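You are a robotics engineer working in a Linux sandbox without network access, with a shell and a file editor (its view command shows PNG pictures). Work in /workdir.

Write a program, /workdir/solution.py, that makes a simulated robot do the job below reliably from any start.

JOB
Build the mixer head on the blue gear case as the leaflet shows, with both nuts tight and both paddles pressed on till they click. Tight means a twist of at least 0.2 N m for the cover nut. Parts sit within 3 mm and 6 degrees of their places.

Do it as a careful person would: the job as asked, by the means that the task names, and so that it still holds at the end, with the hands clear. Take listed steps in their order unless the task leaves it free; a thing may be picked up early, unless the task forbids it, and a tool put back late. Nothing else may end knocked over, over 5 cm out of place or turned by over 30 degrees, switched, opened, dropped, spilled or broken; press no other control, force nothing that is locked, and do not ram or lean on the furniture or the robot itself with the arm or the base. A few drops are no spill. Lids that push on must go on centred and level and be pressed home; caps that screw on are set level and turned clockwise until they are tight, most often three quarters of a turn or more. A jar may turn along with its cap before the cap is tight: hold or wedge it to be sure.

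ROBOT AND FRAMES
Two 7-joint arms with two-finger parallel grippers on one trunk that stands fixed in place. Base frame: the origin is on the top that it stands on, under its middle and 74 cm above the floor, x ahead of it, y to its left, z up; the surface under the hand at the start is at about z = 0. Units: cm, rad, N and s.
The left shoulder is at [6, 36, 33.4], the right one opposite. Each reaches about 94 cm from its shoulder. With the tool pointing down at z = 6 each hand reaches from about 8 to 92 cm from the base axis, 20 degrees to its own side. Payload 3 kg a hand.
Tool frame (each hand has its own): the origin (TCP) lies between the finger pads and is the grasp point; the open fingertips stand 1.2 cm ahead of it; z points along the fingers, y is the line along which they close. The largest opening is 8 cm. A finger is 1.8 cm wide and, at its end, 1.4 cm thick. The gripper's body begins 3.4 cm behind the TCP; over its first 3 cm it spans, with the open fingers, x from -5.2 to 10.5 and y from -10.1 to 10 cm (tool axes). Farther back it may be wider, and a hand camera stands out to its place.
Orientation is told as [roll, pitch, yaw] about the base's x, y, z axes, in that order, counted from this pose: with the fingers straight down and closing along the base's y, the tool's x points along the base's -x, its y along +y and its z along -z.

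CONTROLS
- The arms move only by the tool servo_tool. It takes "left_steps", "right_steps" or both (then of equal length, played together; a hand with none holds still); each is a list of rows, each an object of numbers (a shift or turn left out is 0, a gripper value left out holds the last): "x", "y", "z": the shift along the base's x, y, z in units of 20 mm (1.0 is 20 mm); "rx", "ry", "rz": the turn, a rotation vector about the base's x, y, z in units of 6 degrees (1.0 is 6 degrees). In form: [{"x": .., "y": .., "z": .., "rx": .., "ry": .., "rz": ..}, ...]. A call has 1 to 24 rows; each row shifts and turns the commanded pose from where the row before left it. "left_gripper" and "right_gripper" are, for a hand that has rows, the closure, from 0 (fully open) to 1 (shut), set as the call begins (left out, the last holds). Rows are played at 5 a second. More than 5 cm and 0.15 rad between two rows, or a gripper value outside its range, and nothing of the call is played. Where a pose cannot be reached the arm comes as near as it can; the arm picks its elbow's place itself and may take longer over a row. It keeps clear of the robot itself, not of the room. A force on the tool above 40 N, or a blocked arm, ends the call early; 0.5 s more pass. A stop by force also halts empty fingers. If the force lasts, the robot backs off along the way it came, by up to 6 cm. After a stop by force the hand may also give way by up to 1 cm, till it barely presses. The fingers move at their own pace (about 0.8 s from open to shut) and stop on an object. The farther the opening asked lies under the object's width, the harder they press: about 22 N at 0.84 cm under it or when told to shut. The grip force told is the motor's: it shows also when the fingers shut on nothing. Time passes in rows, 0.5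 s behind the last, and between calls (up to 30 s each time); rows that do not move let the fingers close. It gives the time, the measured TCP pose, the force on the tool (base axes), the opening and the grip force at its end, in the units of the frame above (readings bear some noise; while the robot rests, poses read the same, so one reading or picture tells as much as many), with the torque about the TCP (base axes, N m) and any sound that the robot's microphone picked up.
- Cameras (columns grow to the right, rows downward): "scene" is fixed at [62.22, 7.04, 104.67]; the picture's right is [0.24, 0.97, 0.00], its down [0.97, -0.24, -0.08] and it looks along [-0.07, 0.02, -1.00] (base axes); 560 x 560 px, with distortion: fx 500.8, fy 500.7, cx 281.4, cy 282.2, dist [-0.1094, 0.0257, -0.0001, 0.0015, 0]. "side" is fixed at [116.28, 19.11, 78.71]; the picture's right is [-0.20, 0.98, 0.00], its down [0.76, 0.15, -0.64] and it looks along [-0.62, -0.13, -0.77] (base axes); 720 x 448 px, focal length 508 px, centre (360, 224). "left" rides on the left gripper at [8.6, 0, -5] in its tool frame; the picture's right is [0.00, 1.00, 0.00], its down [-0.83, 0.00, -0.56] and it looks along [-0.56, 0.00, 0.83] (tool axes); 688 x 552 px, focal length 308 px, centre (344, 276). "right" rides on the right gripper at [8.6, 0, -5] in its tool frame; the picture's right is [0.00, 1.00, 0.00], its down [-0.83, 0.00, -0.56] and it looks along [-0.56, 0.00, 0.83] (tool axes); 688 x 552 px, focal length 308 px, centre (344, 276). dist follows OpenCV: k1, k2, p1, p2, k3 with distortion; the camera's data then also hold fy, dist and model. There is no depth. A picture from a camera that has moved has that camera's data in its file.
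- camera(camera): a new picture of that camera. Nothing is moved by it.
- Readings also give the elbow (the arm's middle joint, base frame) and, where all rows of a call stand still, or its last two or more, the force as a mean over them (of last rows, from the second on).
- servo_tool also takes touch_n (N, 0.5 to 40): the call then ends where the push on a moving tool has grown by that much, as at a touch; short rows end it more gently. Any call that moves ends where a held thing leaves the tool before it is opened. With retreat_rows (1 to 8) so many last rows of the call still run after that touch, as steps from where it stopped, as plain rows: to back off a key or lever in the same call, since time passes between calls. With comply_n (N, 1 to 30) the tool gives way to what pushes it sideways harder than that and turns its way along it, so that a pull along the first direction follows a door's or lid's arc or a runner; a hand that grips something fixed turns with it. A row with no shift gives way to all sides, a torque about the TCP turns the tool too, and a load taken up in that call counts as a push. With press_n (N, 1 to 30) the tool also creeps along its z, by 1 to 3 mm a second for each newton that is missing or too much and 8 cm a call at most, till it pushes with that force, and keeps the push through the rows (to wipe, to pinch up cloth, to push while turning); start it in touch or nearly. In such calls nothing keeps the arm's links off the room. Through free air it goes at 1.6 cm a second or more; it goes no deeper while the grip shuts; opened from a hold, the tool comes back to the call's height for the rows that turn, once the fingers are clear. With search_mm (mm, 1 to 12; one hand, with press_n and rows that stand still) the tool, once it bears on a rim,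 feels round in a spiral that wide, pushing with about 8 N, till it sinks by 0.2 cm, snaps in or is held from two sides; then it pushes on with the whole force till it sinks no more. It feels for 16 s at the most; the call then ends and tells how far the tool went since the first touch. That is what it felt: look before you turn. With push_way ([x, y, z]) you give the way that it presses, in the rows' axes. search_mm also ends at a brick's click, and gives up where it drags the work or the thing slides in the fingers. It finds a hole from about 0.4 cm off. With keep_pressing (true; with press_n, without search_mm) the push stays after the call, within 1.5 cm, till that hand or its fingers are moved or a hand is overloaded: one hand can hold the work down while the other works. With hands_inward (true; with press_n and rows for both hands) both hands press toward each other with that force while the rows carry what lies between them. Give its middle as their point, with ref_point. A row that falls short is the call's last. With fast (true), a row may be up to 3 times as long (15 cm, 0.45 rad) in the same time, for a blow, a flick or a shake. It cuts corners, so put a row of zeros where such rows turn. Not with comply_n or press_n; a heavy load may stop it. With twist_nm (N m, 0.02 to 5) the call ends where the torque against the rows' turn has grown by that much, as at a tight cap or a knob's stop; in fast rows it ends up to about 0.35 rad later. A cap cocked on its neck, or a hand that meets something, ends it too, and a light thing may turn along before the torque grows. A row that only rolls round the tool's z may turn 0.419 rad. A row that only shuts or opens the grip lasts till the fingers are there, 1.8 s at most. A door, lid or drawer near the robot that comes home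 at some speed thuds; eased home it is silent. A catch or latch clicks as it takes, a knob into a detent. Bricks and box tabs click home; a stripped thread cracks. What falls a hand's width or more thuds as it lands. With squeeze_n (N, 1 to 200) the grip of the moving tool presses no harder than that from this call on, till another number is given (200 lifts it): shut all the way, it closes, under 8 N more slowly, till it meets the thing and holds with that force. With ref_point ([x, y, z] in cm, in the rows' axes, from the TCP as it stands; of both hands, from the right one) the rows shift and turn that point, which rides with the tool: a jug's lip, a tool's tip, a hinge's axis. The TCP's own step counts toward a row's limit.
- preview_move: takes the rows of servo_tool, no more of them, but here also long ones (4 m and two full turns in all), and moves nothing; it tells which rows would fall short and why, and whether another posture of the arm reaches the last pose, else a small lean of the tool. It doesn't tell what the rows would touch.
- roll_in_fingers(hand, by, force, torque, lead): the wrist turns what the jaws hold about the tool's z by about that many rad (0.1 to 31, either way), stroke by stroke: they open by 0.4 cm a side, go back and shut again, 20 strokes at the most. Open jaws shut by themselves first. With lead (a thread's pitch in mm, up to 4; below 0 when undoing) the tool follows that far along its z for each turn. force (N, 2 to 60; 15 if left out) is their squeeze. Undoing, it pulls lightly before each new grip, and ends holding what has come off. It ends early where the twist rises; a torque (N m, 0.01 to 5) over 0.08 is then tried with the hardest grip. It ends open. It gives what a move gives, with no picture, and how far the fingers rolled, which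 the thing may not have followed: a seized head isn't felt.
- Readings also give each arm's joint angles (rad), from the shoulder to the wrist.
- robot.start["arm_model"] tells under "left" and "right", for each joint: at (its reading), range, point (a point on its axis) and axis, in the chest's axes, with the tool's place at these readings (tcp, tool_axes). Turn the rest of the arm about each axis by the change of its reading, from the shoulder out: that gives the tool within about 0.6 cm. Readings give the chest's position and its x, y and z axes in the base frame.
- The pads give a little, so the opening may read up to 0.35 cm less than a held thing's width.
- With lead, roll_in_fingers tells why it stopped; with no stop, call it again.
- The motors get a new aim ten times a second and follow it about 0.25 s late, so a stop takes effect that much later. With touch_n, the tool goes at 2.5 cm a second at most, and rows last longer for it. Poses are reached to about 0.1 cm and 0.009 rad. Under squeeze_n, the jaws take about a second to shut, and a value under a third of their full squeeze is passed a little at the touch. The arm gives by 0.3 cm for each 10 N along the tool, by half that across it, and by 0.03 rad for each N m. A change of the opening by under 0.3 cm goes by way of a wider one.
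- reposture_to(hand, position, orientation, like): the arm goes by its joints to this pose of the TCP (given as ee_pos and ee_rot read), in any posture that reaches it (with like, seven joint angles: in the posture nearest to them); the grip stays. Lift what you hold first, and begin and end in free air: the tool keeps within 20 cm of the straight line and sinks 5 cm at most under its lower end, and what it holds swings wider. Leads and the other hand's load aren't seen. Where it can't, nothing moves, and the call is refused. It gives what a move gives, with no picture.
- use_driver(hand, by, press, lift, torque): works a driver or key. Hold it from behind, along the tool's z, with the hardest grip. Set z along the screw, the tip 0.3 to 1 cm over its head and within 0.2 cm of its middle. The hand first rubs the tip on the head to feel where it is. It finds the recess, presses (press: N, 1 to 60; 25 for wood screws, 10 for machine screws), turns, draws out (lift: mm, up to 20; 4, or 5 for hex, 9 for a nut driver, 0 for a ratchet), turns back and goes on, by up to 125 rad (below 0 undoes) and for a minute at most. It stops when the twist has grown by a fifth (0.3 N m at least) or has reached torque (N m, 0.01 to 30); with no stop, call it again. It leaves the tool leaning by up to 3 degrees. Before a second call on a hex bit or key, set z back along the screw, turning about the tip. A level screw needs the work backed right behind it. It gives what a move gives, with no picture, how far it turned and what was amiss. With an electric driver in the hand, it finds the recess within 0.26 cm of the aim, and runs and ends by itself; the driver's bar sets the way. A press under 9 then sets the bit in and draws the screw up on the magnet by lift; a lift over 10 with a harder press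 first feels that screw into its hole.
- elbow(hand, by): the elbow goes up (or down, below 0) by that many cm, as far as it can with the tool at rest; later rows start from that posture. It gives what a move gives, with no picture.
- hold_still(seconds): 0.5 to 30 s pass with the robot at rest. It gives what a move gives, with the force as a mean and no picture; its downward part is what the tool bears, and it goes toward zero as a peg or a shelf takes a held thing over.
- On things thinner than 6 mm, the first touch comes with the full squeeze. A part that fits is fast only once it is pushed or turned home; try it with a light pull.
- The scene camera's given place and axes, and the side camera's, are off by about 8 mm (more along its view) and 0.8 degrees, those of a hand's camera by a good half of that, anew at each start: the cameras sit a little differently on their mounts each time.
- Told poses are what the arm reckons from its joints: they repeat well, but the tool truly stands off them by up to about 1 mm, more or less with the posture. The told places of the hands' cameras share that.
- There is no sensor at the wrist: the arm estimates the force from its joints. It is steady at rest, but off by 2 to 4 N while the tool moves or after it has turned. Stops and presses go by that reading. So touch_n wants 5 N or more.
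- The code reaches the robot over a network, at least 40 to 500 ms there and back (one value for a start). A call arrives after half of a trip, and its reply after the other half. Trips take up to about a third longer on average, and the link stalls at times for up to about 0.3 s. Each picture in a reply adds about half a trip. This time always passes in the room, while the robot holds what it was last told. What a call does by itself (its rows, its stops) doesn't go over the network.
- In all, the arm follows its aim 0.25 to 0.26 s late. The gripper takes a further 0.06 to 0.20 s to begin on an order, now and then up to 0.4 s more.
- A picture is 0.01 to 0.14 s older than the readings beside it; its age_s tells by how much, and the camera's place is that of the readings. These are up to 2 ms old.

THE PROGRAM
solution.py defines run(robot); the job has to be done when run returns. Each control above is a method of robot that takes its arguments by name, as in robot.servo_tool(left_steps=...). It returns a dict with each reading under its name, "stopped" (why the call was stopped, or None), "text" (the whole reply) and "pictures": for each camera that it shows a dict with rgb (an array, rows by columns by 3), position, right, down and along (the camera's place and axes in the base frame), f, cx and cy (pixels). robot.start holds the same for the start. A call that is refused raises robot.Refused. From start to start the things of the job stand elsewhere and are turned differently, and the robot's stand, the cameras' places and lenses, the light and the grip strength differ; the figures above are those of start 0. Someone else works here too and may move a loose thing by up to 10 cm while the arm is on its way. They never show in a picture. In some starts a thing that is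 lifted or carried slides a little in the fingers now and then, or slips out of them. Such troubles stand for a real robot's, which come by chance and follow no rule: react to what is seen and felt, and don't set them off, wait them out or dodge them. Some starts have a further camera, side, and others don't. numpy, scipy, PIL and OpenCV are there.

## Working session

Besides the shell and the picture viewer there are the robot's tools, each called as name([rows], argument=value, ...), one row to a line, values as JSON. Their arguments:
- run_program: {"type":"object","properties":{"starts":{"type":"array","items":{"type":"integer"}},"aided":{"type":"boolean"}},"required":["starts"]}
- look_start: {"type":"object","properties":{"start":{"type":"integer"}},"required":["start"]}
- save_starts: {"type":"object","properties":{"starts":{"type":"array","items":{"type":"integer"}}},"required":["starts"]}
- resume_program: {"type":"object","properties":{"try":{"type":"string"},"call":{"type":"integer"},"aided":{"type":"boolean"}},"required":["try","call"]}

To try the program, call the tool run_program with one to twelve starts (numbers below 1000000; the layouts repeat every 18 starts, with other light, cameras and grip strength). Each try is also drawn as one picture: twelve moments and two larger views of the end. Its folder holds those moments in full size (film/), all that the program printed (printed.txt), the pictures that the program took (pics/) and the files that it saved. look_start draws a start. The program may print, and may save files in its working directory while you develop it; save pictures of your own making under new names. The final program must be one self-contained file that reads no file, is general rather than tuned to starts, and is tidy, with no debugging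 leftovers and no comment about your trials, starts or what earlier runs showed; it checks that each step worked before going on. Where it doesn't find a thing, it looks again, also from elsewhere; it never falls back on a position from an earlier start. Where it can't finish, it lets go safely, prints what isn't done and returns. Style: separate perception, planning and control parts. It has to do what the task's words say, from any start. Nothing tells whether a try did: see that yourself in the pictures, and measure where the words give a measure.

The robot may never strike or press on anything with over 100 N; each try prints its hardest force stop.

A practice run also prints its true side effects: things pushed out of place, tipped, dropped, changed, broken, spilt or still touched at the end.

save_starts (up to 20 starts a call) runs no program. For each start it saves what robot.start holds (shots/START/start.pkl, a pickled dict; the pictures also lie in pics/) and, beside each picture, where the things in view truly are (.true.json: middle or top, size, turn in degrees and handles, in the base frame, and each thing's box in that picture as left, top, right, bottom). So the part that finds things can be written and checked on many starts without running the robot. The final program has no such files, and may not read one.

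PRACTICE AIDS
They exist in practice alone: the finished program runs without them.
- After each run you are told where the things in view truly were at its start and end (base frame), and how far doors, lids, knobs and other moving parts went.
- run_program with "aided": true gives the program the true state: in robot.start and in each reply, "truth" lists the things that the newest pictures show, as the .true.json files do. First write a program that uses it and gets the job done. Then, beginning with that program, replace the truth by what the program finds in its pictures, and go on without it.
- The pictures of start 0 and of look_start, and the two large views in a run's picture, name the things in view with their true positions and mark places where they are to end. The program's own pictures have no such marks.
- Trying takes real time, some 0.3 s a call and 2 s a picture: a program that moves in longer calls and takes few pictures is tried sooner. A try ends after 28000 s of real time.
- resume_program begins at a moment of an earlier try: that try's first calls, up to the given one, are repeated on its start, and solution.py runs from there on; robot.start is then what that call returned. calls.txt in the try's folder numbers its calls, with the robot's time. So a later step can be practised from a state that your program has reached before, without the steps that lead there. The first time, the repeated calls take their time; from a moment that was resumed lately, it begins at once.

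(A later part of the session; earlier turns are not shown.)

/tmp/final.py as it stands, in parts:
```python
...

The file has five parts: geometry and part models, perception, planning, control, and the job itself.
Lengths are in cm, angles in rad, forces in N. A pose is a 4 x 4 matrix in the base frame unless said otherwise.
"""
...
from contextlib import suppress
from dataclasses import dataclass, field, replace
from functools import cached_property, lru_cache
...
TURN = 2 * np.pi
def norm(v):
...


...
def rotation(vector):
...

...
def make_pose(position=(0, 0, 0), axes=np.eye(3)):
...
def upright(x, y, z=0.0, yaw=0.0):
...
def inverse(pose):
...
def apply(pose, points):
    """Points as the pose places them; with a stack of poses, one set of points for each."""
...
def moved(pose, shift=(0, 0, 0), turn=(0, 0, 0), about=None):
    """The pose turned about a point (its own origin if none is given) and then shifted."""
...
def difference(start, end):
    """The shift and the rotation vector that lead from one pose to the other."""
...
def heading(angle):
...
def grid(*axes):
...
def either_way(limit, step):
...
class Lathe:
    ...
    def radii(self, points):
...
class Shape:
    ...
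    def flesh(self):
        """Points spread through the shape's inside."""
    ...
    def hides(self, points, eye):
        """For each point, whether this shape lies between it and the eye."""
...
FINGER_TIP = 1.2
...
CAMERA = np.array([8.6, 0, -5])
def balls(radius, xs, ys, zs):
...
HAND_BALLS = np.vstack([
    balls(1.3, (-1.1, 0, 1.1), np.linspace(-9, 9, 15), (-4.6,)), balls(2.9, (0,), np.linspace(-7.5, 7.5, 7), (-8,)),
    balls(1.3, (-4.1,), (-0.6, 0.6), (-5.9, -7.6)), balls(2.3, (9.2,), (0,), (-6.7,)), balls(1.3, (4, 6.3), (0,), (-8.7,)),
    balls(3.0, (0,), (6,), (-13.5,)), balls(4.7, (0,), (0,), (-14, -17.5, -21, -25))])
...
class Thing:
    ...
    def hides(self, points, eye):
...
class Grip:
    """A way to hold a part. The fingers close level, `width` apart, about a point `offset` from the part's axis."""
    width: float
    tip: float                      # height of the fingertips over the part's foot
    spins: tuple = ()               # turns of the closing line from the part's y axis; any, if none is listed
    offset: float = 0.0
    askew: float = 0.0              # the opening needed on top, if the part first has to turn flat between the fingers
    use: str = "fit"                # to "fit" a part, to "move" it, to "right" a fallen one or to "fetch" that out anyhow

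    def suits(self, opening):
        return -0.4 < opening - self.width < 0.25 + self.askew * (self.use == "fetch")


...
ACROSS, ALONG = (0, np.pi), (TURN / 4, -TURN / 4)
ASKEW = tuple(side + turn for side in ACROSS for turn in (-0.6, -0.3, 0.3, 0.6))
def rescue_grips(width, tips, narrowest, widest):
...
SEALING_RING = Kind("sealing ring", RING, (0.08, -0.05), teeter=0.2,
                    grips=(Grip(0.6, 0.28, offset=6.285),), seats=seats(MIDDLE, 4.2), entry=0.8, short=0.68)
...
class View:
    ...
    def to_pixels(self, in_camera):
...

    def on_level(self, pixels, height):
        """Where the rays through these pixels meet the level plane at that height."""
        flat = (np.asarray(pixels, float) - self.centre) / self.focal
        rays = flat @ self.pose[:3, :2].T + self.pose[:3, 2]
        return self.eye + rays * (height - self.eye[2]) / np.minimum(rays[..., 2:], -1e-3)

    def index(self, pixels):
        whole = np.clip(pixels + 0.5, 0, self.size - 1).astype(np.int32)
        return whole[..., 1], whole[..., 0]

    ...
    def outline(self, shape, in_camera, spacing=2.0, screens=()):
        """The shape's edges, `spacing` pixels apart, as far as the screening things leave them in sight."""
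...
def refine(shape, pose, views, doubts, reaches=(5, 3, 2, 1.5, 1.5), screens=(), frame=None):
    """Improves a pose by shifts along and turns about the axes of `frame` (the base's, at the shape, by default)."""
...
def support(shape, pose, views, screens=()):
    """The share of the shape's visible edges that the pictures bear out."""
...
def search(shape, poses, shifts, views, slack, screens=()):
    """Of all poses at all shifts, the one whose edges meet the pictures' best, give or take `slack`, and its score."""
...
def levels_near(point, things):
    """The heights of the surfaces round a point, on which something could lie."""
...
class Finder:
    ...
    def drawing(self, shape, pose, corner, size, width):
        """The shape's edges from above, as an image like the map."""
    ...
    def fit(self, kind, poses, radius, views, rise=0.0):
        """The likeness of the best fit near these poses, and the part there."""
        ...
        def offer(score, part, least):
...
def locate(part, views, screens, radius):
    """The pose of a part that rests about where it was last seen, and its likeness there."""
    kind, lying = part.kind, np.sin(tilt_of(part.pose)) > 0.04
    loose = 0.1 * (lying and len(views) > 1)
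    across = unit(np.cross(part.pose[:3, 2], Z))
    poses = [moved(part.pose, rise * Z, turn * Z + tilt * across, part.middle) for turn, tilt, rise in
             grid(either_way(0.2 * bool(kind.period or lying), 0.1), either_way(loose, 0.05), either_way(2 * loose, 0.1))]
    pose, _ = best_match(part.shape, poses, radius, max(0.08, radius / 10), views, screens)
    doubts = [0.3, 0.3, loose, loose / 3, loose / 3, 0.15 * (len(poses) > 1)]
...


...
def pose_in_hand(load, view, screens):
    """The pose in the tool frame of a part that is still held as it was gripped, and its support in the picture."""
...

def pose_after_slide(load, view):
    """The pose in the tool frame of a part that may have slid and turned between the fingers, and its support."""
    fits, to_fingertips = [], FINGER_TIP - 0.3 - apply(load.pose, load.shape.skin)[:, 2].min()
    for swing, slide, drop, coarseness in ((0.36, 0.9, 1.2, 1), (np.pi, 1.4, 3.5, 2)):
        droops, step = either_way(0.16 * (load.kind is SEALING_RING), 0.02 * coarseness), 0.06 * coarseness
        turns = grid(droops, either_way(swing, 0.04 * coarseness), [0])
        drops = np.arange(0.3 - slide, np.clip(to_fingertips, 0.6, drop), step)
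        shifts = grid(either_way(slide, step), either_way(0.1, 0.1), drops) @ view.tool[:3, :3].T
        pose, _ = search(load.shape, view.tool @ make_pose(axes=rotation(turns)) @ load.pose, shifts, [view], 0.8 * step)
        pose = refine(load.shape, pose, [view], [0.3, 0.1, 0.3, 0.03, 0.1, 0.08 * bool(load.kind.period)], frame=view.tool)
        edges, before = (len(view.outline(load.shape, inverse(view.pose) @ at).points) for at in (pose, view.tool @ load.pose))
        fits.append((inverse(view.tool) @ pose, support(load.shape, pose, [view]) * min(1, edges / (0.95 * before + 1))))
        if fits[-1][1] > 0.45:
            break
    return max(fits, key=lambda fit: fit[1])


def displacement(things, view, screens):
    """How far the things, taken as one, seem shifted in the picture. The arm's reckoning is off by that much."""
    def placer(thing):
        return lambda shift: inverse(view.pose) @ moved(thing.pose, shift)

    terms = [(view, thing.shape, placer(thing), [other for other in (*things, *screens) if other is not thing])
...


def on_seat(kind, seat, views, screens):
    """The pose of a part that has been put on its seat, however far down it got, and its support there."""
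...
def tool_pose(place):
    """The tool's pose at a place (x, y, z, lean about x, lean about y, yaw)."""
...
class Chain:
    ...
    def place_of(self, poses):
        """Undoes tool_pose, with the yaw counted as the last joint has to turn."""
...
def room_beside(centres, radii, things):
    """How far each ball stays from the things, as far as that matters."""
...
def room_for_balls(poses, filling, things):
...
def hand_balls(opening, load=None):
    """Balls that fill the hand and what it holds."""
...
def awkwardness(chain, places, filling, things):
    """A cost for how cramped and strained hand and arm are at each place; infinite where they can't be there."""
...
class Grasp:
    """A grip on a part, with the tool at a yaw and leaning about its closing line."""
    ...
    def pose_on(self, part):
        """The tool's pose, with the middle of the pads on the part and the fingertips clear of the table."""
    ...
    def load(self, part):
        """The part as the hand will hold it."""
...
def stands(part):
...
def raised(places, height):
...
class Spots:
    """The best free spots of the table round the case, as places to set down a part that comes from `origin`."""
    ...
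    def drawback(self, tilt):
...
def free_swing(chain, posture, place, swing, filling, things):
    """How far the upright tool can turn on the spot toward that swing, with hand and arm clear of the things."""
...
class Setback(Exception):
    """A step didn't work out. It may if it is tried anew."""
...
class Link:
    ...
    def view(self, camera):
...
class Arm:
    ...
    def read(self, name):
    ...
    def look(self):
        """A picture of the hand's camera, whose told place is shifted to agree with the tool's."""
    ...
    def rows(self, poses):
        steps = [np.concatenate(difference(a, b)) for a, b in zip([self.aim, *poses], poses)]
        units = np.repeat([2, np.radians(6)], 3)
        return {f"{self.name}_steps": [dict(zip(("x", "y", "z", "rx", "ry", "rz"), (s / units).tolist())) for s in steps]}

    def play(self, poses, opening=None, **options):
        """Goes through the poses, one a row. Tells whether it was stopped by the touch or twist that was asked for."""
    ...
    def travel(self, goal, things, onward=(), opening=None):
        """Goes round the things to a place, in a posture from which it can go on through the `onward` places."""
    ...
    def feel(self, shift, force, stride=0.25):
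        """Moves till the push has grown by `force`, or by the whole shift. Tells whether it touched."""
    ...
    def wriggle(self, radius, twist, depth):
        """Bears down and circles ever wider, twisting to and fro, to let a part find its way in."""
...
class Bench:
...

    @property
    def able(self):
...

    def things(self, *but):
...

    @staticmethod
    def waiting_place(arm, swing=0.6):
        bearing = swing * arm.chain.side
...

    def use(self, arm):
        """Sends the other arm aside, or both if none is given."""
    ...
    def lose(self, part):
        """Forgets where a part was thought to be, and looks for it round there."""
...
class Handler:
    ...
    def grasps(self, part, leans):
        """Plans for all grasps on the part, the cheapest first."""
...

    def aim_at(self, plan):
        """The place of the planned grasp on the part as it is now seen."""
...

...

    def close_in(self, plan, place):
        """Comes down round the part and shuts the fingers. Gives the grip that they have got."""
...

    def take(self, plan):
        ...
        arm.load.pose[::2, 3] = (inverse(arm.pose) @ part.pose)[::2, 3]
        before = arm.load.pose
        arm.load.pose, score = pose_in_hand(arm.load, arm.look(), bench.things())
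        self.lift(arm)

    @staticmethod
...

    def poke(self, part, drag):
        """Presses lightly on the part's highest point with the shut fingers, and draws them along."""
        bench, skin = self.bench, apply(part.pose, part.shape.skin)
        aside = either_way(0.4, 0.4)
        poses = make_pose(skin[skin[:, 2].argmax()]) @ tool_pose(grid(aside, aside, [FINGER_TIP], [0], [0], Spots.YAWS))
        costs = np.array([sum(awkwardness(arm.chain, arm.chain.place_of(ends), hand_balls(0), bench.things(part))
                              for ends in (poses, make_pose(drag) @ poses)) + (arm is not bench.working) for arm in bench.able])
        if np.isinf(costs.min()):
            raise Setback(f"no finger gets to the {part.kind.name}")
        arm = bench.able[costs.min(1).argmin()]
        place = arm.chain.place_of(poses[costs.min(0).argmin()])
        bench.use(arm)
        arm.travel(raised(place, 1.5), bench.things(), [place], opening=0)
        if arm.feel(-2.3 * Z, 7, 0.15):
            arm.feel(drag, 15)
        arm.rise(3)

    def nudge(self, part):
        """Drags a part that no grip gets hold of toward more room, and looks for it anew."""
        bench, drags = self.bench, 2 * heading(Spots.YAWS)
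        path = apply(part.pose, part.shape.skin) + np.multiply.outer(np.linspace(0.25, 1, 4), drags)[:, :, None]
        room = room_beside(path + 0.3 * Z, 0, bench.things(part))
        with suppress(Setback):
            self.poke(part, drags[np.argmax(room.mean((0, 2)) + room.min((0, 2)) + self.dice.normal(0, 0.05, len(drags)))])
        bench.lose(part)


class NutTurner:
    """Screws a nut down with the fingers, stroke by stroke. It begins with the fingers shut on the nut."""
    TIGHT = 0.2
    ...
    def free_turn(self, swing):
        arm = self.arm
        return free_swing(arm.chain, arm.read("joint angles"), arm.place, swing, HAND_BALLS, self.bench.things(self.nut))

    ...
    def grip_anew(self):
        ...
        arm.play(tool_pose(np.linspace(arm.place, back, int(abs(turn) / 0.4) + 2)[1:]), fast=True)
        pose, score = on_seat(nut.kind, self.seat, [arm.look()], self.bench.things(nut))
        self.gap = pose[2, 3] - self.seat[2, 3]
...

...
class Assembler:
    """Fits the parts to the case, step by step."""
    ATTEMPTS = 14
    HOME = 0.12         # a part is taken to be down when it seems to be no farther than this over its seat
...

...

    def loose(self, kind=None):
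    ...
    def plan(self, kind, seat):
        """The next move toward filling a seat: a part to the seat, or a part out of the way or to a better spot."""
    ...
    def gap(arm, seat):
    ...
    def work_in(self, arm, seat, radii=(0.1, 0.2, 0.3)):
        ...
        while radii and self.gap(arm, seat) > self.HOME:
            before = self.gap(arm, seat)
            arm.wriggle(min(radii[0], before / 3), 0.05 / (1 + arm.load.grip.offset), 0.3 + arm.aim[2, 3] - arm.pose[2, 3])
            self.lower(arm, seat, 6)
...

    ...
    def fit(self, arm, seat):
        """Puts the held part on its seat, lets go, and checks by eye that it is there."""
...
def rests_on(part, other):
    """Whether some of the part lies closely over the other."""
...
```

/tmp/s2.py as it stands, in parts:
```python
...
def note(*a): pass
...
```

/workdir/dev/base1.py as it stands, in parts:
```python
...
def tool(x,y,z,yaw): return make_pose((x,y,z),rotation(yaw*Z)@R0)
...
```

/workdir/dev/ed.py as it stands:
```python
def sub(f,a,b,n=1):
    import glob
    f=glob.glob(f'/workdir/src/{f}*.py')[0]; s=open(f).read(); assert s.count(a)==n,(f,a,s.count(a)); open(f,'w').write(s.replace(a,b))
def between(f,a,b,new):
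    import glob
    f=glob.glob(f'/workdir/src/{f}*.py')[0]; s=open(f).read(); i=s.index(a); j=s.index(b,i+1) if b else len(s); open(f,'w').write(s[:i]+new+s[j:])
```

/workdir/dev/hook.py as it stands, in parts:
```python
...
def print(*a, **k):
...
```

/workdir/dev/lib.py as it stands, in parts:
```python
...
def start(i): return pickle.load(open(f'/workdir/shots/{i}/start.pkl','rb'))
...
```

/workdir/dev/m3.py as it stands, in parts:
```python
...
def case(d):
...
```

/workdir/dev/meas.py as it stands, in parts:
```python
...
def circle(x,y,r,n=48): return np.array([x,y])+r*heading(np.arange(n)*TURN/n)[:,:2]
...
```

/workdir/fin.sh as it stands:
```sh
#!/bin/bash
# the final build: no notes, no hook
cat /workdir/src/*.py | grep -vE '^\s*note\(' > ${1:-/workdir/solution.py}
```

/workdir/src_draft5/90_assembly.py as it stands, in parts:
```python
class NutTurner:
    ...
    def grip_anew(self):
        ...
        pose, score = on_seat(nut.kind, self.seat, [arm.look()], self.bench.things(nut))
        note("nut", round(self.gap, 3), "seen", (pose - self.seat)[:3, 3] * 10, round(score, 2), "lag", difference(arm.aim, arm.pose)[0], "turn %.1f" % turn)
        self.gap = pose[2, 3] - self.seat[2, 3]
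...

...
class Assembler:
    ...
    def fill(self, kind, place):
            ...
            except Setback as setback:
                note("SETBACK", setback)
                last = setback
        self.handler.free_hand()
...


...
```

```bash
cd /workdir && grep -vE '^\s*note\(' src/*.py | awk -F: '{f=$1; sub(/^[^:]*:/,""); if (length($0)>120) print substr(f,5,2) ":" $0}'
```

```text
20:# Models of the parts and of the robot. A part's origin is the middle of its foot; its z axis points up when it is fitted.
20:    balls(1.3, (-4.1,), (-0.6, 0.6), (-5.9, -7.6)), balls(2.3, (9.2,), (0,), (-6.7,)), balls(1.3, (4, 6.3), (0,), (-8.7,)),
25:    use: str = "fit"                # to "fit" a part, to "move" it, to "right" a fallen one or to "fetch" that out anyhow
25:               grips=(Grip(0.58, 5.7, ACROSS), Grip(4.58, 4.3, ALONG, use="move"), Grip(0.58, 5.7, ASKEW, askew=2, use="move"),
30:        return np.round(np.arctan2(normals[..., 1], normals[..., 0]) / np.pi * self.DIRECTIONS).astype(int) % self.DIRECTIONS
30:                cv2.circle(mask, self.to_pixels(centre).astype(int).tolist(), int(radius * self.focal[0] / centre[2]), 1, -1)
40:        patterns = [self.drawing(kind.shape, upright(0, 0, 0, yaw), -side * self.CELL / 2, (side, side), 0.5) for yaw in yaws]
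40:        """The best fit at the point among parts that are "upright", "at rest" on a level surface or "propped" anyhow."""
40:                turns = grid(np.arange(0, TURN, 0.2), spins) if lying else grid(np.arange(0, kind.period + 0.01, 0.1), [0])
40:        explained = np.max([self.drawing(thing.shape, thing.pose, self.corner, self.map.shape, 1.5) for thing in self.known], 0)
40:                    offer(score - 0.05 * (stance == "propped"), part, self.BEYOND_DOUBT if stance == "upright" else self.SURE)
45:             grid(either_way(0.2 * bool(kind.period or lying), 0.1), either_way(loose, 0.05), either_way(2 * loose, 0.1))]
45:        pose, _ = search(load.shape, view.tool @ make_pose(axes=rotation(turns)) @ load.pose, shifts, [view], 0.8 * step)
45:        pose = refine(load.shape, pose, [view], [0.3, 0.1, 0.3, 0.03, 0.1, 0.08 * bool(load.kind.period)], frame=view.tool)
45:        edges, before = (len(view.outline(load.shape, inverse(view.pose) @ at).points) for at in (pose, view.tool @ load.pose))
45:        fits.append((inverse(view.tool) @ pose, support(load.shape, pose, [view]) * min(1, edges / (0.95 * before + 1))))
55:    costs = 6 * np.mean(np.maximum(0, 1.5 - beside[:, radii < 1]) ** 2, 1) + np.maximum(0, 2.5 - room[:, radii >= 1].min(1)) ** 2
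60:    return np.any([thing.hides(apply(part.pose, part.shape.flesh[:30]), apply(tool, CAMERA)) for thing in things], 0).mean()
60:                costs[left] = np.maximum(costs[left], awkwardness(chain, raised(places, share * rises)[left], filling, things))
60:    costs = np.max([awkwardness(chain, raised(places, load.kind.short + rise), filling, things) for rise in (0.4, 1.5)], 0)
60:    poses = [Grasp(grip, yaw, lean).pose_on(part) for grip in grips for yaw in grasp_yaws(part, grip, 8) for lean in leans]
60:            level_line, tilts = load.pose[1], sorted([*np.arange(0, np.pi, 0.15), *self.kind.tumbles], key=self.drawback)
60:            if self.drawback(tilt) < np.concatenate(costs).min() and room_for_balls(tools[0], filling, []).min() > -0.05:
70:        return {f"{self.name}_steps": [dict(zip(("x", "y", "z", "rx", "ry", "rz"), (s / units).tolist())) for s in steps]}
80:        for distance, turn, angle in ((27, 0, 0.45), (16, -2.3, 0.5), (14, -0.8, 0.55), (20, 0.8, 0.3), (15, 2.3, 0.55)):
80:        points[norm(points[:, :2] - self.case.pose[:2, 3]) < 6.5, 2] = levels_near(self.case.middle, self.things()).min()
85:        plans = [plan for plan in self.grasps(part, [0.0]) if plan.grasp.grip.use == "fit" and plan.cost < 6] if stands(part) else []
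85:                arm.travel(raised(place, heights[np.argmax(np.minimum.accumulate(room[::-1])[::-1] > 1)]), things, [place])
85:                              for ends in (poses, make_pose(drag) @ poses)) + (arm is not bench.working) for arm in bench.able])
85:            self.poke(part, drags[np.argmax(room.mean((0, 2)) + room.min((0, 2)) + self.dice.normal(0, 0.05, len(drags)))])
90:        return free_swing(arm.chain, arm.read("joint angles"), arm.place, swing, HAND_BALLS, self.bench.things(self.nut))
90:        return self.arm.play([moved(self.arm.aim, -sink * share * Z, -angle * share * Z) for share in shares], **options)
90:        burdens = [other for other in self.loose() if any(other is not part and rests_on(other, part) for part in parts)]
90:            arm.wriggle(min(radii[0], before / 3), 0.05 / (1 + arm.load.grip.offset), 0.3 + arm.aim[2, 3] - arm.pose[2, 3])
```

```bash
cd /workdir && cat > /tmp/e.py <<'EOF'
exec(open('dev/ed.py').read())
sub('00','dataclass, field, replace','dataclass, replace')
sub('00','''The file has five parts: geometry and part models, perception, planning, control, and the job itself.
Lengths''','''The file has six parts: geometry, models, perception, planning, control, and the job itself.
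Lengths''')
sub('20',"# Models of the parts and of the robot. A part's origin is the middle of its foot; its z axis points up when it is fitted.",
 "# Models of the parts and the robot. A part's origin is the middle of its foot; fitted, it has its z axis pointing up.")
sub('20','''balls(2.3, (9.2,), (0,), (-6.7,)), balls(1.3, (4, 6.3), (0,), (-8.7,)),
    balls(3.0, (0,), (6,), (-13.5,)), balls(4.7''','''balls(2.3, (9.2,), (0,), (-6.7,)),
    balls(1.3, (4, 6.3), (0,), (-8.7,)), balls(3.0, (0,), (6,), (-13.5,)),
    balls(4.7''')
sub('25','''    """A way to hold a part. The fingers close level, `width` apart, about a point `offset` from the part's axis."""
''','''    """A way to hold a part. The fingers close level, `width` apart, about a point `offset` from the part's axis.

    Its `use` is to "fit" the part, to "move" it, to "right" it if it has fallen over or to "fetch" it out anyhow.
    """
''')
sub('25','''    use: str = "fit"                # to "fit" a part, to "move" it, to "right" a fallen one or to "fetch" that out anyhow''','''    use: str = "fit"''')
sub('25','''Grip(4.58, 4.3, ALONG, use="move"), Grip(0.58, 5.7, ASKEW, askew=2, use="move"),
                      Grip(2.26, 0.0, use="move"), *rescue_grips(0, (), 0.58, 7.3)),''','''Grip(4.58, 4.3, ALONG, use="move"),
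                      Grip(0.58, 5.7, ASKEW, askew=2, use="move"), Grip(2.26, 0.0, use="move"),
                      *rescue_grips(0, (), 0.58, 7.3)),''')
sub('30','''        return np.round(np.arctan2(normals[..., 1], normals[..., 0]) / np.pi * self.DIRECTIONS).astype(int) % self.DIRECTIONS''',
'''        angles = np.arctan2(normals[..., 1], normals[..., 0])
        return np.round(angles / np.pi * self.DIRECTIONS).astype(int) % self.DIRECTIONS''')
between('30','    def on_level(','    def index(','')
sub('30','''                cv2.circle(mask, self.to_pixels(centre).astype(int).tolist(), int(radius * self.focal[0] / centre[2]), 1, -1)''',
'''                pixel = self.to_pixels(centre).astype(int).tolist()
                cv2.circle(mask, pixel, int(radius * self.focal[0] / centre[2]), 1, -1)''')
sub('40','''        patterns = [self.drawing(kind.shape, upright(0, 0, 0, yaw), -side * self.CELL / 2, (side, side), 0.5) for yaw in yaws]''',
'''        corner = -side * self.CELL / 2
        patterns = [self.drawing(kind.shape, upright(0, 0, 0, yaw), corner, (side, side), 0.5) for yaw in yaws]''')
sub('40','''"""The best fit at the point among parts that are "upright", "at rest" on a level surface or "propped" anyhow."""''',
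'''"""The best fit at the point among parts that are "upright", "at rest" on a level or "propped" anyhow."""''')
sub('40','''                turns = grid(np.arange(0, TURN, 0.2), spins) if lying else grid(np.arange(0, kind.period + 0.01, 0.1), [0])
''','''                yaws = np.arange(0, TURN, 0.2) if lying else np.arange(0, kind.period + 0.01, 0.1)
                turns = grid(yaws, spins if lying else [0])
''')
sub('40','''        explained = np.max([self.drawing(thing.shape, thing.pose, self.corner, self.map.shape, 1.5) for thing in self.known], 0)
        unexplained = cv2.GaussianBlur(self.map * (1 - 0.6 * explained), (0, 0), 0.75 / self.CELL)''',
'''        drawings = [self.drawing(thing.shape, thing.pose, self.corner, self.map.shape, 1.5) for thing in self.known]
        unexplained = cv2.GaussianBlur(self.map * (1 - 0.6 * np.max(drawings, 0)), (0, 0), 0.75 / self.CELL)''')
sub('40','''                    offer(score - 0.05 * (stance == "propped"), part, self.BEYOND_DOUBT if stance == "upright" else self.SURE)''',
'''                    least = self.BEYOND_DOUBT if stance == "upright" else self.SURE
                    offer(score - 0.05 * (stance == "propped"), part, least)''')
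sub('45','''    poses = [moved(part.pose, rise * Z, turn * Z + tilt * across, part.middle) for turn, tilt, rise in
             grid(either_way(0.2 * bool(kind.period or lying), 0.1), either_way(loose, 0.05), either_way(2 * loose, 0.1))]''',
'''    turns = either_way(0.2 * bool(kind.period or lying), 0.1)
    poses = [moved(part.pose, rise * Z, turn * Z + tilt * across, part.middle)
             for turn, tilt, rise in grid(turns, either_way(loose, 0.05), either_way(2 * loose, 0.1))]''')
between('45','def pose_after_slide','def displacement','''def pose_after_slide(load, view):
    """The pose in the tool frame of a part that may have slid and turned between the fingers, and its support."""
    def edge_count(pose):
        return len(view.outline(load.shape, inverse(view.pose) @ pose).points)

    fits, to_fingertips = [], FINGER_TIP - 0.3 - apply(load.pose, load.shape.skin)[:, 2].min()
    doubts = [0.3, 0.1, 0.3, 0.03, 0.1, 0.08 * bool(load.kind.period)]
    for swing, slide, drop, coarseness in ((0.36, 0.9, 1.2, 1), (np.pi, 1.4, 3.5, 2)):
        droops, step = either_way(0.16 * (load.kind is SEALING_RING), 0.02 * coarseness), 0.06 * coarseness
        turns = make_pose(axes=rotation(grid(droops, either_way(swing, 0.04 * coarseness), [0])))
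        drops = np.arange(0.3 - slide, np.clip(to_fingertips, 0.6, drop), step)
        shifts = grid(either_way(slide, step), either_way(0.1, 0.1), drops) @ view.tool[:3, :3].T
        pose, _ = search(load.shape, view.tool @ turns @ load.pose, shifts, [view], 0.8 * step)
        pose = refine(load.shape, pose, [view], doubts, frame=view.tool)
        in_sight = min(1, edge_count(pose) / (0.95 * edge_count(view.tool @ load.pose) + 1))
        fits.append((inverse(view.tool) @ pose, support(load.shape, pose, [view]) * in_sight))
        if fits[-1][1] > 0.45:
            break
    return max(fits, key=lambda fit: fit[1])


''')
sub('55','''    costs = 6 * np.mean(np.maximum(0, 1.5 - beside[:, radii < 1]) ** 2, 1) + np.maximum(0, 2.5 - room[:, radii >= 1].min(1)) ** 2
''','''    costs = 6 * np.mean(np.maximum(0, 1.5 - beside[:, radii < 1]) ** 2, 1)
    costs += np.maximum(0, 2.5 - room[:, radii >= 1].min(1)) ** 2
''')
sub('60','''    return np.any([thing.hides(apply(part.pose, part.shape.flesh[:30]), apply(tool, CAMERA)) for thing in things], 0).mean()''',
'''    samples, eye = apply(part.pose, part.shape.flesh[:30]), apply(tool, CAMERA)
    return np.any([thing.hides(samples, eye) for thing in things], 0).mean()''')
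sub('60','''                costs[left] = np.maximum(costs[left], awkwardness(chain, raised(places, share * rises)[left], filling, things))''',
'''                on_the_way = raised(places, share * rises)[left]
                costs[left] = np.maximum(costs[left], awkwardness(chain, on_the_way, filling, things))''')
sub('60','''    costs = np.max([awkwardness(chain, raised(places, load.kind.short + rise), filling, things) for rise in (0.4, 1.5)], 0)''',
'''    rises = load.kind.short + 0.4, load.kind.short + 1.5
    costs = np.max([awkwardness(chain, raised(places, rise), filling, things) for rise in rises], 0)''')
sub('60','''    poses = [Grasp(grip, yaw, lean).pose_on(part) for grip in grips for yaw in grasp_yaws(part, grip, 8) for lean in leans]''',
'''    poses = [Grasp(grip, yaw, lean).pose_on(part)
             for grip in grips for yaw in grasp_yaws(part, grip, 8) for lean in leans]''')
sub('60','''            level_line, tilts = load.pose[1], sorted([*np.arange(0, np.pi, 0.15), *self.kind.tumbles], key=self.drawback)''',
'''            level_line = load.pose[1]
            tilts = sorted([*np.arange(0, np.pi, 0.15), *self.kind.tumbles], key=self.drawback)''')
sub('60','''            if self.drawback(tilt) < np.concatenate(costs).min() and room_for_balls(tools[0], filling, []).min() > -0.05:''',
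'''            promising = self.drawback(tilt) < np.concatenate(costs).min()
            if promising and room_for_balls(tools[0], filling, []).min() > -0.05:''')
sub('70','''        units = np.repeat([2, np.radians(6)], 3)
        return {f"{self.name}_steps": [dict(zip(("x", "y", "z", "rx", "ry", "rz"), (s / units).tolist())) for s in steps]}''',
'''        names, units = ("x", "y", "z", "rx", "ry", "rz"), np.repeat([2, np.radians(6)], 3)
        return {f"{self.name}_steps": [dict(zip(names, (step / units).tolist())) for step in steps]}''')
sub('80','''        for distance, turn, angle in ((27, 0, 0.45), (16, -2.3, 0.5), (14, -0.8, 0.55), (20, 0.8, 0.3), (15, 2.3, 0.55)):''',
'''        sights = (27, 0, 0.45), (16, -2.3, 0.5), (14, -0.8, 0.55), (20, 0.8, 0.3), (15, 2.3, 0.55)
        for distance, turn, angle in sights:''')
sub('80','''        points[norm(points[:, :2] - self.case.pose[:2, 3]) < 6.5, 2] = levels_near(self.case.middle, self.things()).min()''',
'''        in_case = norm(points[:, :2] - self.case.pose[:2, 3]) < 6.5
        points[in_case, 2] = levels_near(self.case.middle, self.things()).min()''')
sub('85','''        plans = [plan for plan in self.grasps(part, [0.0]) if plan.grasp.grip.use == "fit" and plan.cost < 6] if stands(part) else []
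''','''        if not stands(part):
            return None
        plans = [plan for plan in self.grasps(part, [0.0]) if plan.grasp.grip.use == "fit" and plan.cost < 6]
''')
sub('85','''            try:
                arm.travel(raised(place, heights[np.argmax(np.minimum.accumulate(room[::-1])[::-1] > 1)]), things, [place])''',
'''            clear_from_here_up = np.minimum.accumulate(room[::-1])[::-1] > 1
            try:
                arm.travel(raised(place, heights[clear_from_here_up.argmax()]), things, [place])''')
between('85','    def poke(',None,'''    def poke(self, part, drag):
        """Presses lightly on the part's highest point with the shut fingers, and draws them along."""
        bench, skin = self.bench, apply(part.pose, part.shape.skin)
        aside = either_way(0.4, 0.4)
        round_top = tool_pose(grid(aside, aside, [FINGER_TIP], [0], [0], Spots.YAWS))
        poses = make_pose(skin[skin[:, 2].argmax()]) @ round_top
        costs = np.array([sum(awkwardness(arm.chain, arm.chain.place_of(ends), hand_balls(0), bench.things(part))
                              for ends in (poses, make_pose(drag) @ poses)) + (arm is not bench.working)
                          for arm in bench.able])
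        if np.isinf(costs.min()):
            raise Setback(f"no finger gets to the {part.kind.name}")
        arm = bench.able[costs.min(1).argmin()]
        place = arm.chain.place_of(poses[costs.min(0).argmin()])
        bench.use(arm)
        arm.travel(raised(place, 1.5), bench.things(), [place], opening=0)
        if arm.feel(-2.3 * Z, 7, 0.15):
            arm.feel(drag, 15)
        arm.rise(3)

    def nudge(self, part):
        """Drags a part that no grip gets hold of toward more room, and looks for it anew."""
        bench, drags = self.bench, 2 * heading(Spots.YAWS)
        path = apply(part.pose, part.shape.skin) + np.multiply.outer(np.linspace(0.25, 1, 4), drags)[:, :, None]
        room = room_beside(path + 0.3 * Z, 0, bench.things(part))
        merits = room.mean((0, 2)) + room.min((0, 2)) + self.dice.normal(0, 0.05, len(drags))
        with suppress(Setback):
            self.poke(part, drags[merits.argmax()])
        bench.lose(part)
''')
sub('85','''    def aim_at(self, plan):''','''    @staticmethod
    def aim_at(plan):''')
sub('85','''    def close_in(self, plan, place):''','''    @staticmethod
    def close_in(plan, place):''')
sub('85','''        before = arm.load.pose
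        arm.load.pose, score = pose_in_hand(arm.load, arm.look(), bench.things())
        note("held", before[:3, 3], difference(before, arm.load.pose)[0], round(score, 2))
''','''        arm.load.pose, _ = pose_in_hand(arm.load, arm.look(), bench.things())
        note("held", arm.load.pose[:3, 3], round(_, 2))
''')
sub('90','''        arm = self.arm
        return free_swing(arm.chain, arm.read("joint angles"), arm.place, swing, HAND_BALLS, self.bench.things(self.nut))''',
'''        arm, things = self.arm, self.bench.things(self.nut)
        return free_swing(arm.chain, arm.read("joint angles"), arm.place, swing, HAND_BALLS, things)''')
sub('90','''        return self.arm.play([moved(self.arm.aim, -sink * share * Z, -angle * share * Z) for share in shares], **options)''',
'''        poses = [moved(self.arm.aim, -sink * share * Z, -angle * share * Z) for share in shares]
        return self.arm.play(poses, **options)''')
sub('90','''        pose, score = on_seat(nut.kind''','''        pose, _ = on_seat(nut.kind''')
sub('90','''[:3, 3] * 10, round(score, 2), "lag"''','''[:3, 3] * 10, round(_, 2), "lag"''')
sub('90','''        burdens = [other for other in self.loose() if any(other is not part and rests_on(other, part) for part in parts)]''',
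'''        burdens = [top for top in self.loose() if any(top is not part and rests_on(top, part) for part in parts)]''')
sub('90','''            before = self.gap(arm, seat)
            arm.wriggle(min(radii[0], before / 3), 0.05 / (1 + arm.load.grip.offset), 0.3 + arm.aim[2, 3] - arm.pose[2, 3])''',
'''            before, depth = self.gap(arm, seat), 0.3 + arm.aim[2, 3] - arm.pose[2, 3]
            arm.wriggle(min(radii[0], before / 3), 0.05 / (1 + arm.load.grip.offset), depth)''')
sub('90','ATTEMPTS = 14','ATTEMPTS = 20')
sub('90','''                note("SETBACK", setback)
''','''                print(f"Setback: {setback}.")
                note("SETBACK", setback)
''')
EOF
python /tmp/e.py && ./fin.sh /tmp/final.py && python dev/unused.py; awk 'length($0)>120' /tmp/final.py; python -m pyflakes /tmp/final.py 2>&1 | head; python -m pycodestyle --max-line-length=120 /tmp/final.py 2>&1 | head; python - <<'EOF'
import re
s=open('/tmp/final.py').read()
for m in re.finditer(r'\n{4,}',s): print('blank run at line', s[:m.start()].count('\n')+1)
L=s.split('\n')
for i,l in enumerate(L):
    if re.match(r'(def |class |@)',l) and not L[i-1].startswith('@') and not (L[i-1]=='' and (L[i-2]=='' or L[i-2].startswith('# =='))): print('spacing',i+1,l)
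    if l.rstrip()!=l: print('trail',i+1)
EOF
```

```text
once run 2300
python3.13: No module named pyflakes
python3.13: No module named pycodestyle
blank run at line 678
```

```bash
cd /workdir && sed -n 1,40p dev/t7.py; echo ------; sed -n 1,40p dev/t6.py; ls runs | tail -20; df -h /workdir | tail -1
```

```text
exec(open('/workdir/dev/lib.py').read())
# offline planning check on true layouts
class R:
    class Refused(Exception): pass
    def camera(self,camera): return self.start
def note(*a): pass
KN={k.name:k for k in (*STEPS,PADDLE_HOLDER)}
def fake(n):
    r=R(); r.start=start(n); b=Bench(r); b.arms[0].mount=b.arms[1].mount=np.eye(4); T=truth(n)
    L=[t for t in T if t['name']=='leaflet'][0]; b.leaflet=Thing(LEAFLET,upright(*L['centre'][:2],0,np.radians(L['yaw'])),1.5)
    if os.path.exists(f'/tmp/found{n}.pkl') and n<10:
        b.case=Thing(PLATED_CASE,loadlog(f'00[89]_start{n}')['case']); b.parts=[Part(KN[k].shape,p,kind=KN[k]) for k,p in pickle.load(open(f'/tmp/found{n}.pkl','rb'))]
        for p in b.parts: p.pose=settled(p,b.things(p))
    else:
        v=View(r.start['pictures']['scene']); c=find_blue(v); c[:2]-=find_leaflet(v,c)[:2,3]-L['centre'][:2]; c[1]=2*np.sign(L['centre'][1]); b.case=Thing(PLATED_CASE,upright(*c))
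    for t in T:
        k=KN.get(t['name'])
        if k and (k in b.missing() or n>=10): b.parts.append(Part(k.shape,resting(k.shape,np.r_[t['centre'][:2],0],np.radians(t['tilt']),np.radians(t['yaw'])),kind=k))
    return b
if __name__=='__main__':
  for n in map(int,sys.argv[1:]):
    b=fake(n); A=Assembler(b); o=[]; t=time.time()
    for k in STEPS:
        for pl in k.seats:
            seat=b.case.pose@pl
            for i in range(3):
                keep=list(b.parts)
                try: p=A.plan(k,seat)
                except Setback as e: p=None; b.parts=keep
                if p is None: o.append(f'**FAIL {k.name} {A.loose(k)[0].middle.round()}'); q=A.loose(k)[0]; q.pose=seat; q.fitted=True; break
                b.working=p.arm
                if p.to_seat: o.append(f'{p.arm.name[0]}{p.cost:.1f}'); p.part.pose=seat; p.part.fitted=True; break
                P,c=A.handler.spots(p.part,p.part.middle).choices(p.arm.chain,p.grasp.load(p.part)); P=P[c.argmin()]
                o.append(f'[{p.part.kind.name.split()[-1]} {p.part.middle[:2].round()} {p.arm.name[0]} lean {np.degrees(p.grasp.lean):.0f} c{p.cost:.1f} tilt {tilt_of(P):.2f} to {P[:2,3].round()}]'); p.part.pose=at_rest(p.part.kind,P)
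    print(n,'%.0fs'%(time.time()-t),*o,flush=True)
------
exec(open('/workdir/dev/lib.py').read())
VERB='-v' in sys.argv
_fit=Finder.fit; FITS=[]
def fit(self,kind,poses,radius,views):
    sc,p=_fit(self,kind,poses,radius,views)
    if p: FITS.append((sc,p,np.median(colours_at(apply(p.pose,p.shape.flesh),views,self.known),0),support(p.shape,p.pose,views,self.known)))
    return sc,p
Finder.fit=fit
for s in sys.argv[1:]:
    if s[0]=='-': continue
    n=int(s.split('start')[-1]); L,V,fx=surveyed(int(s) if s.isdigit() else s); t=time.time(); FITS.clear()
    b=Bench.__new__(Bench); b.fixtures=fx[:3]; b.case,b.leaflet=fx[3:]
    F=Finder([v for v in V if v.tool is not None],b.work_area(4),fx); P=F.find([PADDLE_HOLDER]+[k for k in STEPS for _ in k.seats])
    T=truth(n%18); o=[]
    def err(p): return min([norm(np.array(t['centre'])-p.middle) for t in T if t['name']==p.kind.name] or [0])
    for p in P:
        sc,_,col,su=[f for f in FITS if f[1] is p][0]
        o.append(f"{p.kind.name[:7]} {sc:.2f}"+(f"/{su:.2f} {col}" if VERB else '')+(f" ERR {err(p):.1f} {p.middle}" if err(p)>.35 else '')+(f" tilt {tilt_of(p.pose):.2f}" if tilt_of(p.pose)>.1 else ''))
    wrong=sorted([(round(sc,2),p.kind.name[:7],str(p.middle.round())) for sc,p,_,_ in FITS if err(p)>1.5],reverse=True)[:3]
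    print(s,len(P),'%.0fs'%(time.time()-t),'; '.join(sorted(o)),'\n    wrong',[(float(a),b,c) for a,b,c in wrong],flush=True)
    pickle.dump([(p.kind.name,p.pose) for p in P],open(f'/tmp/found{n}.pkl','wb'))
028_start7
029_start13
030_start16
031_start17
032_start100
032_start101
032_start102
032_start103
032_start104
032_start105
032_start106
032_start107
033_start108
033_start109
033_start110
033_start111
033_start112
033_start113
033_start114
033_start116
/dev/vda        252G  9.5G   72G  12% /
```

```bash
cd /workdir && python - <<'EOF'
import glob
for f in sorted(glob.glob('src/*.py')):
    s=open(f).read()
    t=('' if '00_' in f else '\n\n')+s.strip('\n')+'\n'
    if t!=s: print(f); open(f,'w').write(t)
EOF
./fin.sh && python -m py_compile solution.py && wc -l solution.py && grep -n "note\b\|open(\|pickle\|truth" solution.py; timeout 500 python dev/t7.py 11 2>&1 | tail -5
python - <<'EOF'
# undefined-name check
import ast, builtins, symtable
src=open('/workdir/solution.py').read()
top=symtable.symtable(src,'s','exec')
g={s.get_name() for s in top.get_symbols() if s.is_assigned() or s.is_imported() or s.is_namespace()}
def walk(t):
    for s in t.get_symbols():
        if s.is_global() and s.is_referenced() and s.get_name() not in g and not hasattr(builtins,s.get_name()): print('undefined',t.get_name(),s.get_name())
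    for c in t.get_children(): walk(c)
walk(top)
EOF
```

```text
src/00_head.py
src/10_geometry.py
src/20_models.py
src/30_edges.py
2313 solution.py
11 31s r3.9 [bush [ 8. -9.] r lean -20 c3.7 tilt 0.00 to [ 46. -14.]] r2.7 l1.1 l0.1 [gear [ 9. -3.] l lean 40 c5.3 tilt 0.00 to [30. -2.]] l0.2 r4.3 l3.3 r3.6 [nut [ 83. -12.] r lean -10 c2.4 tilt 0.00 to [74.  2.]] l2.3 r4.9 r7.4 r0.0 l5.5
```

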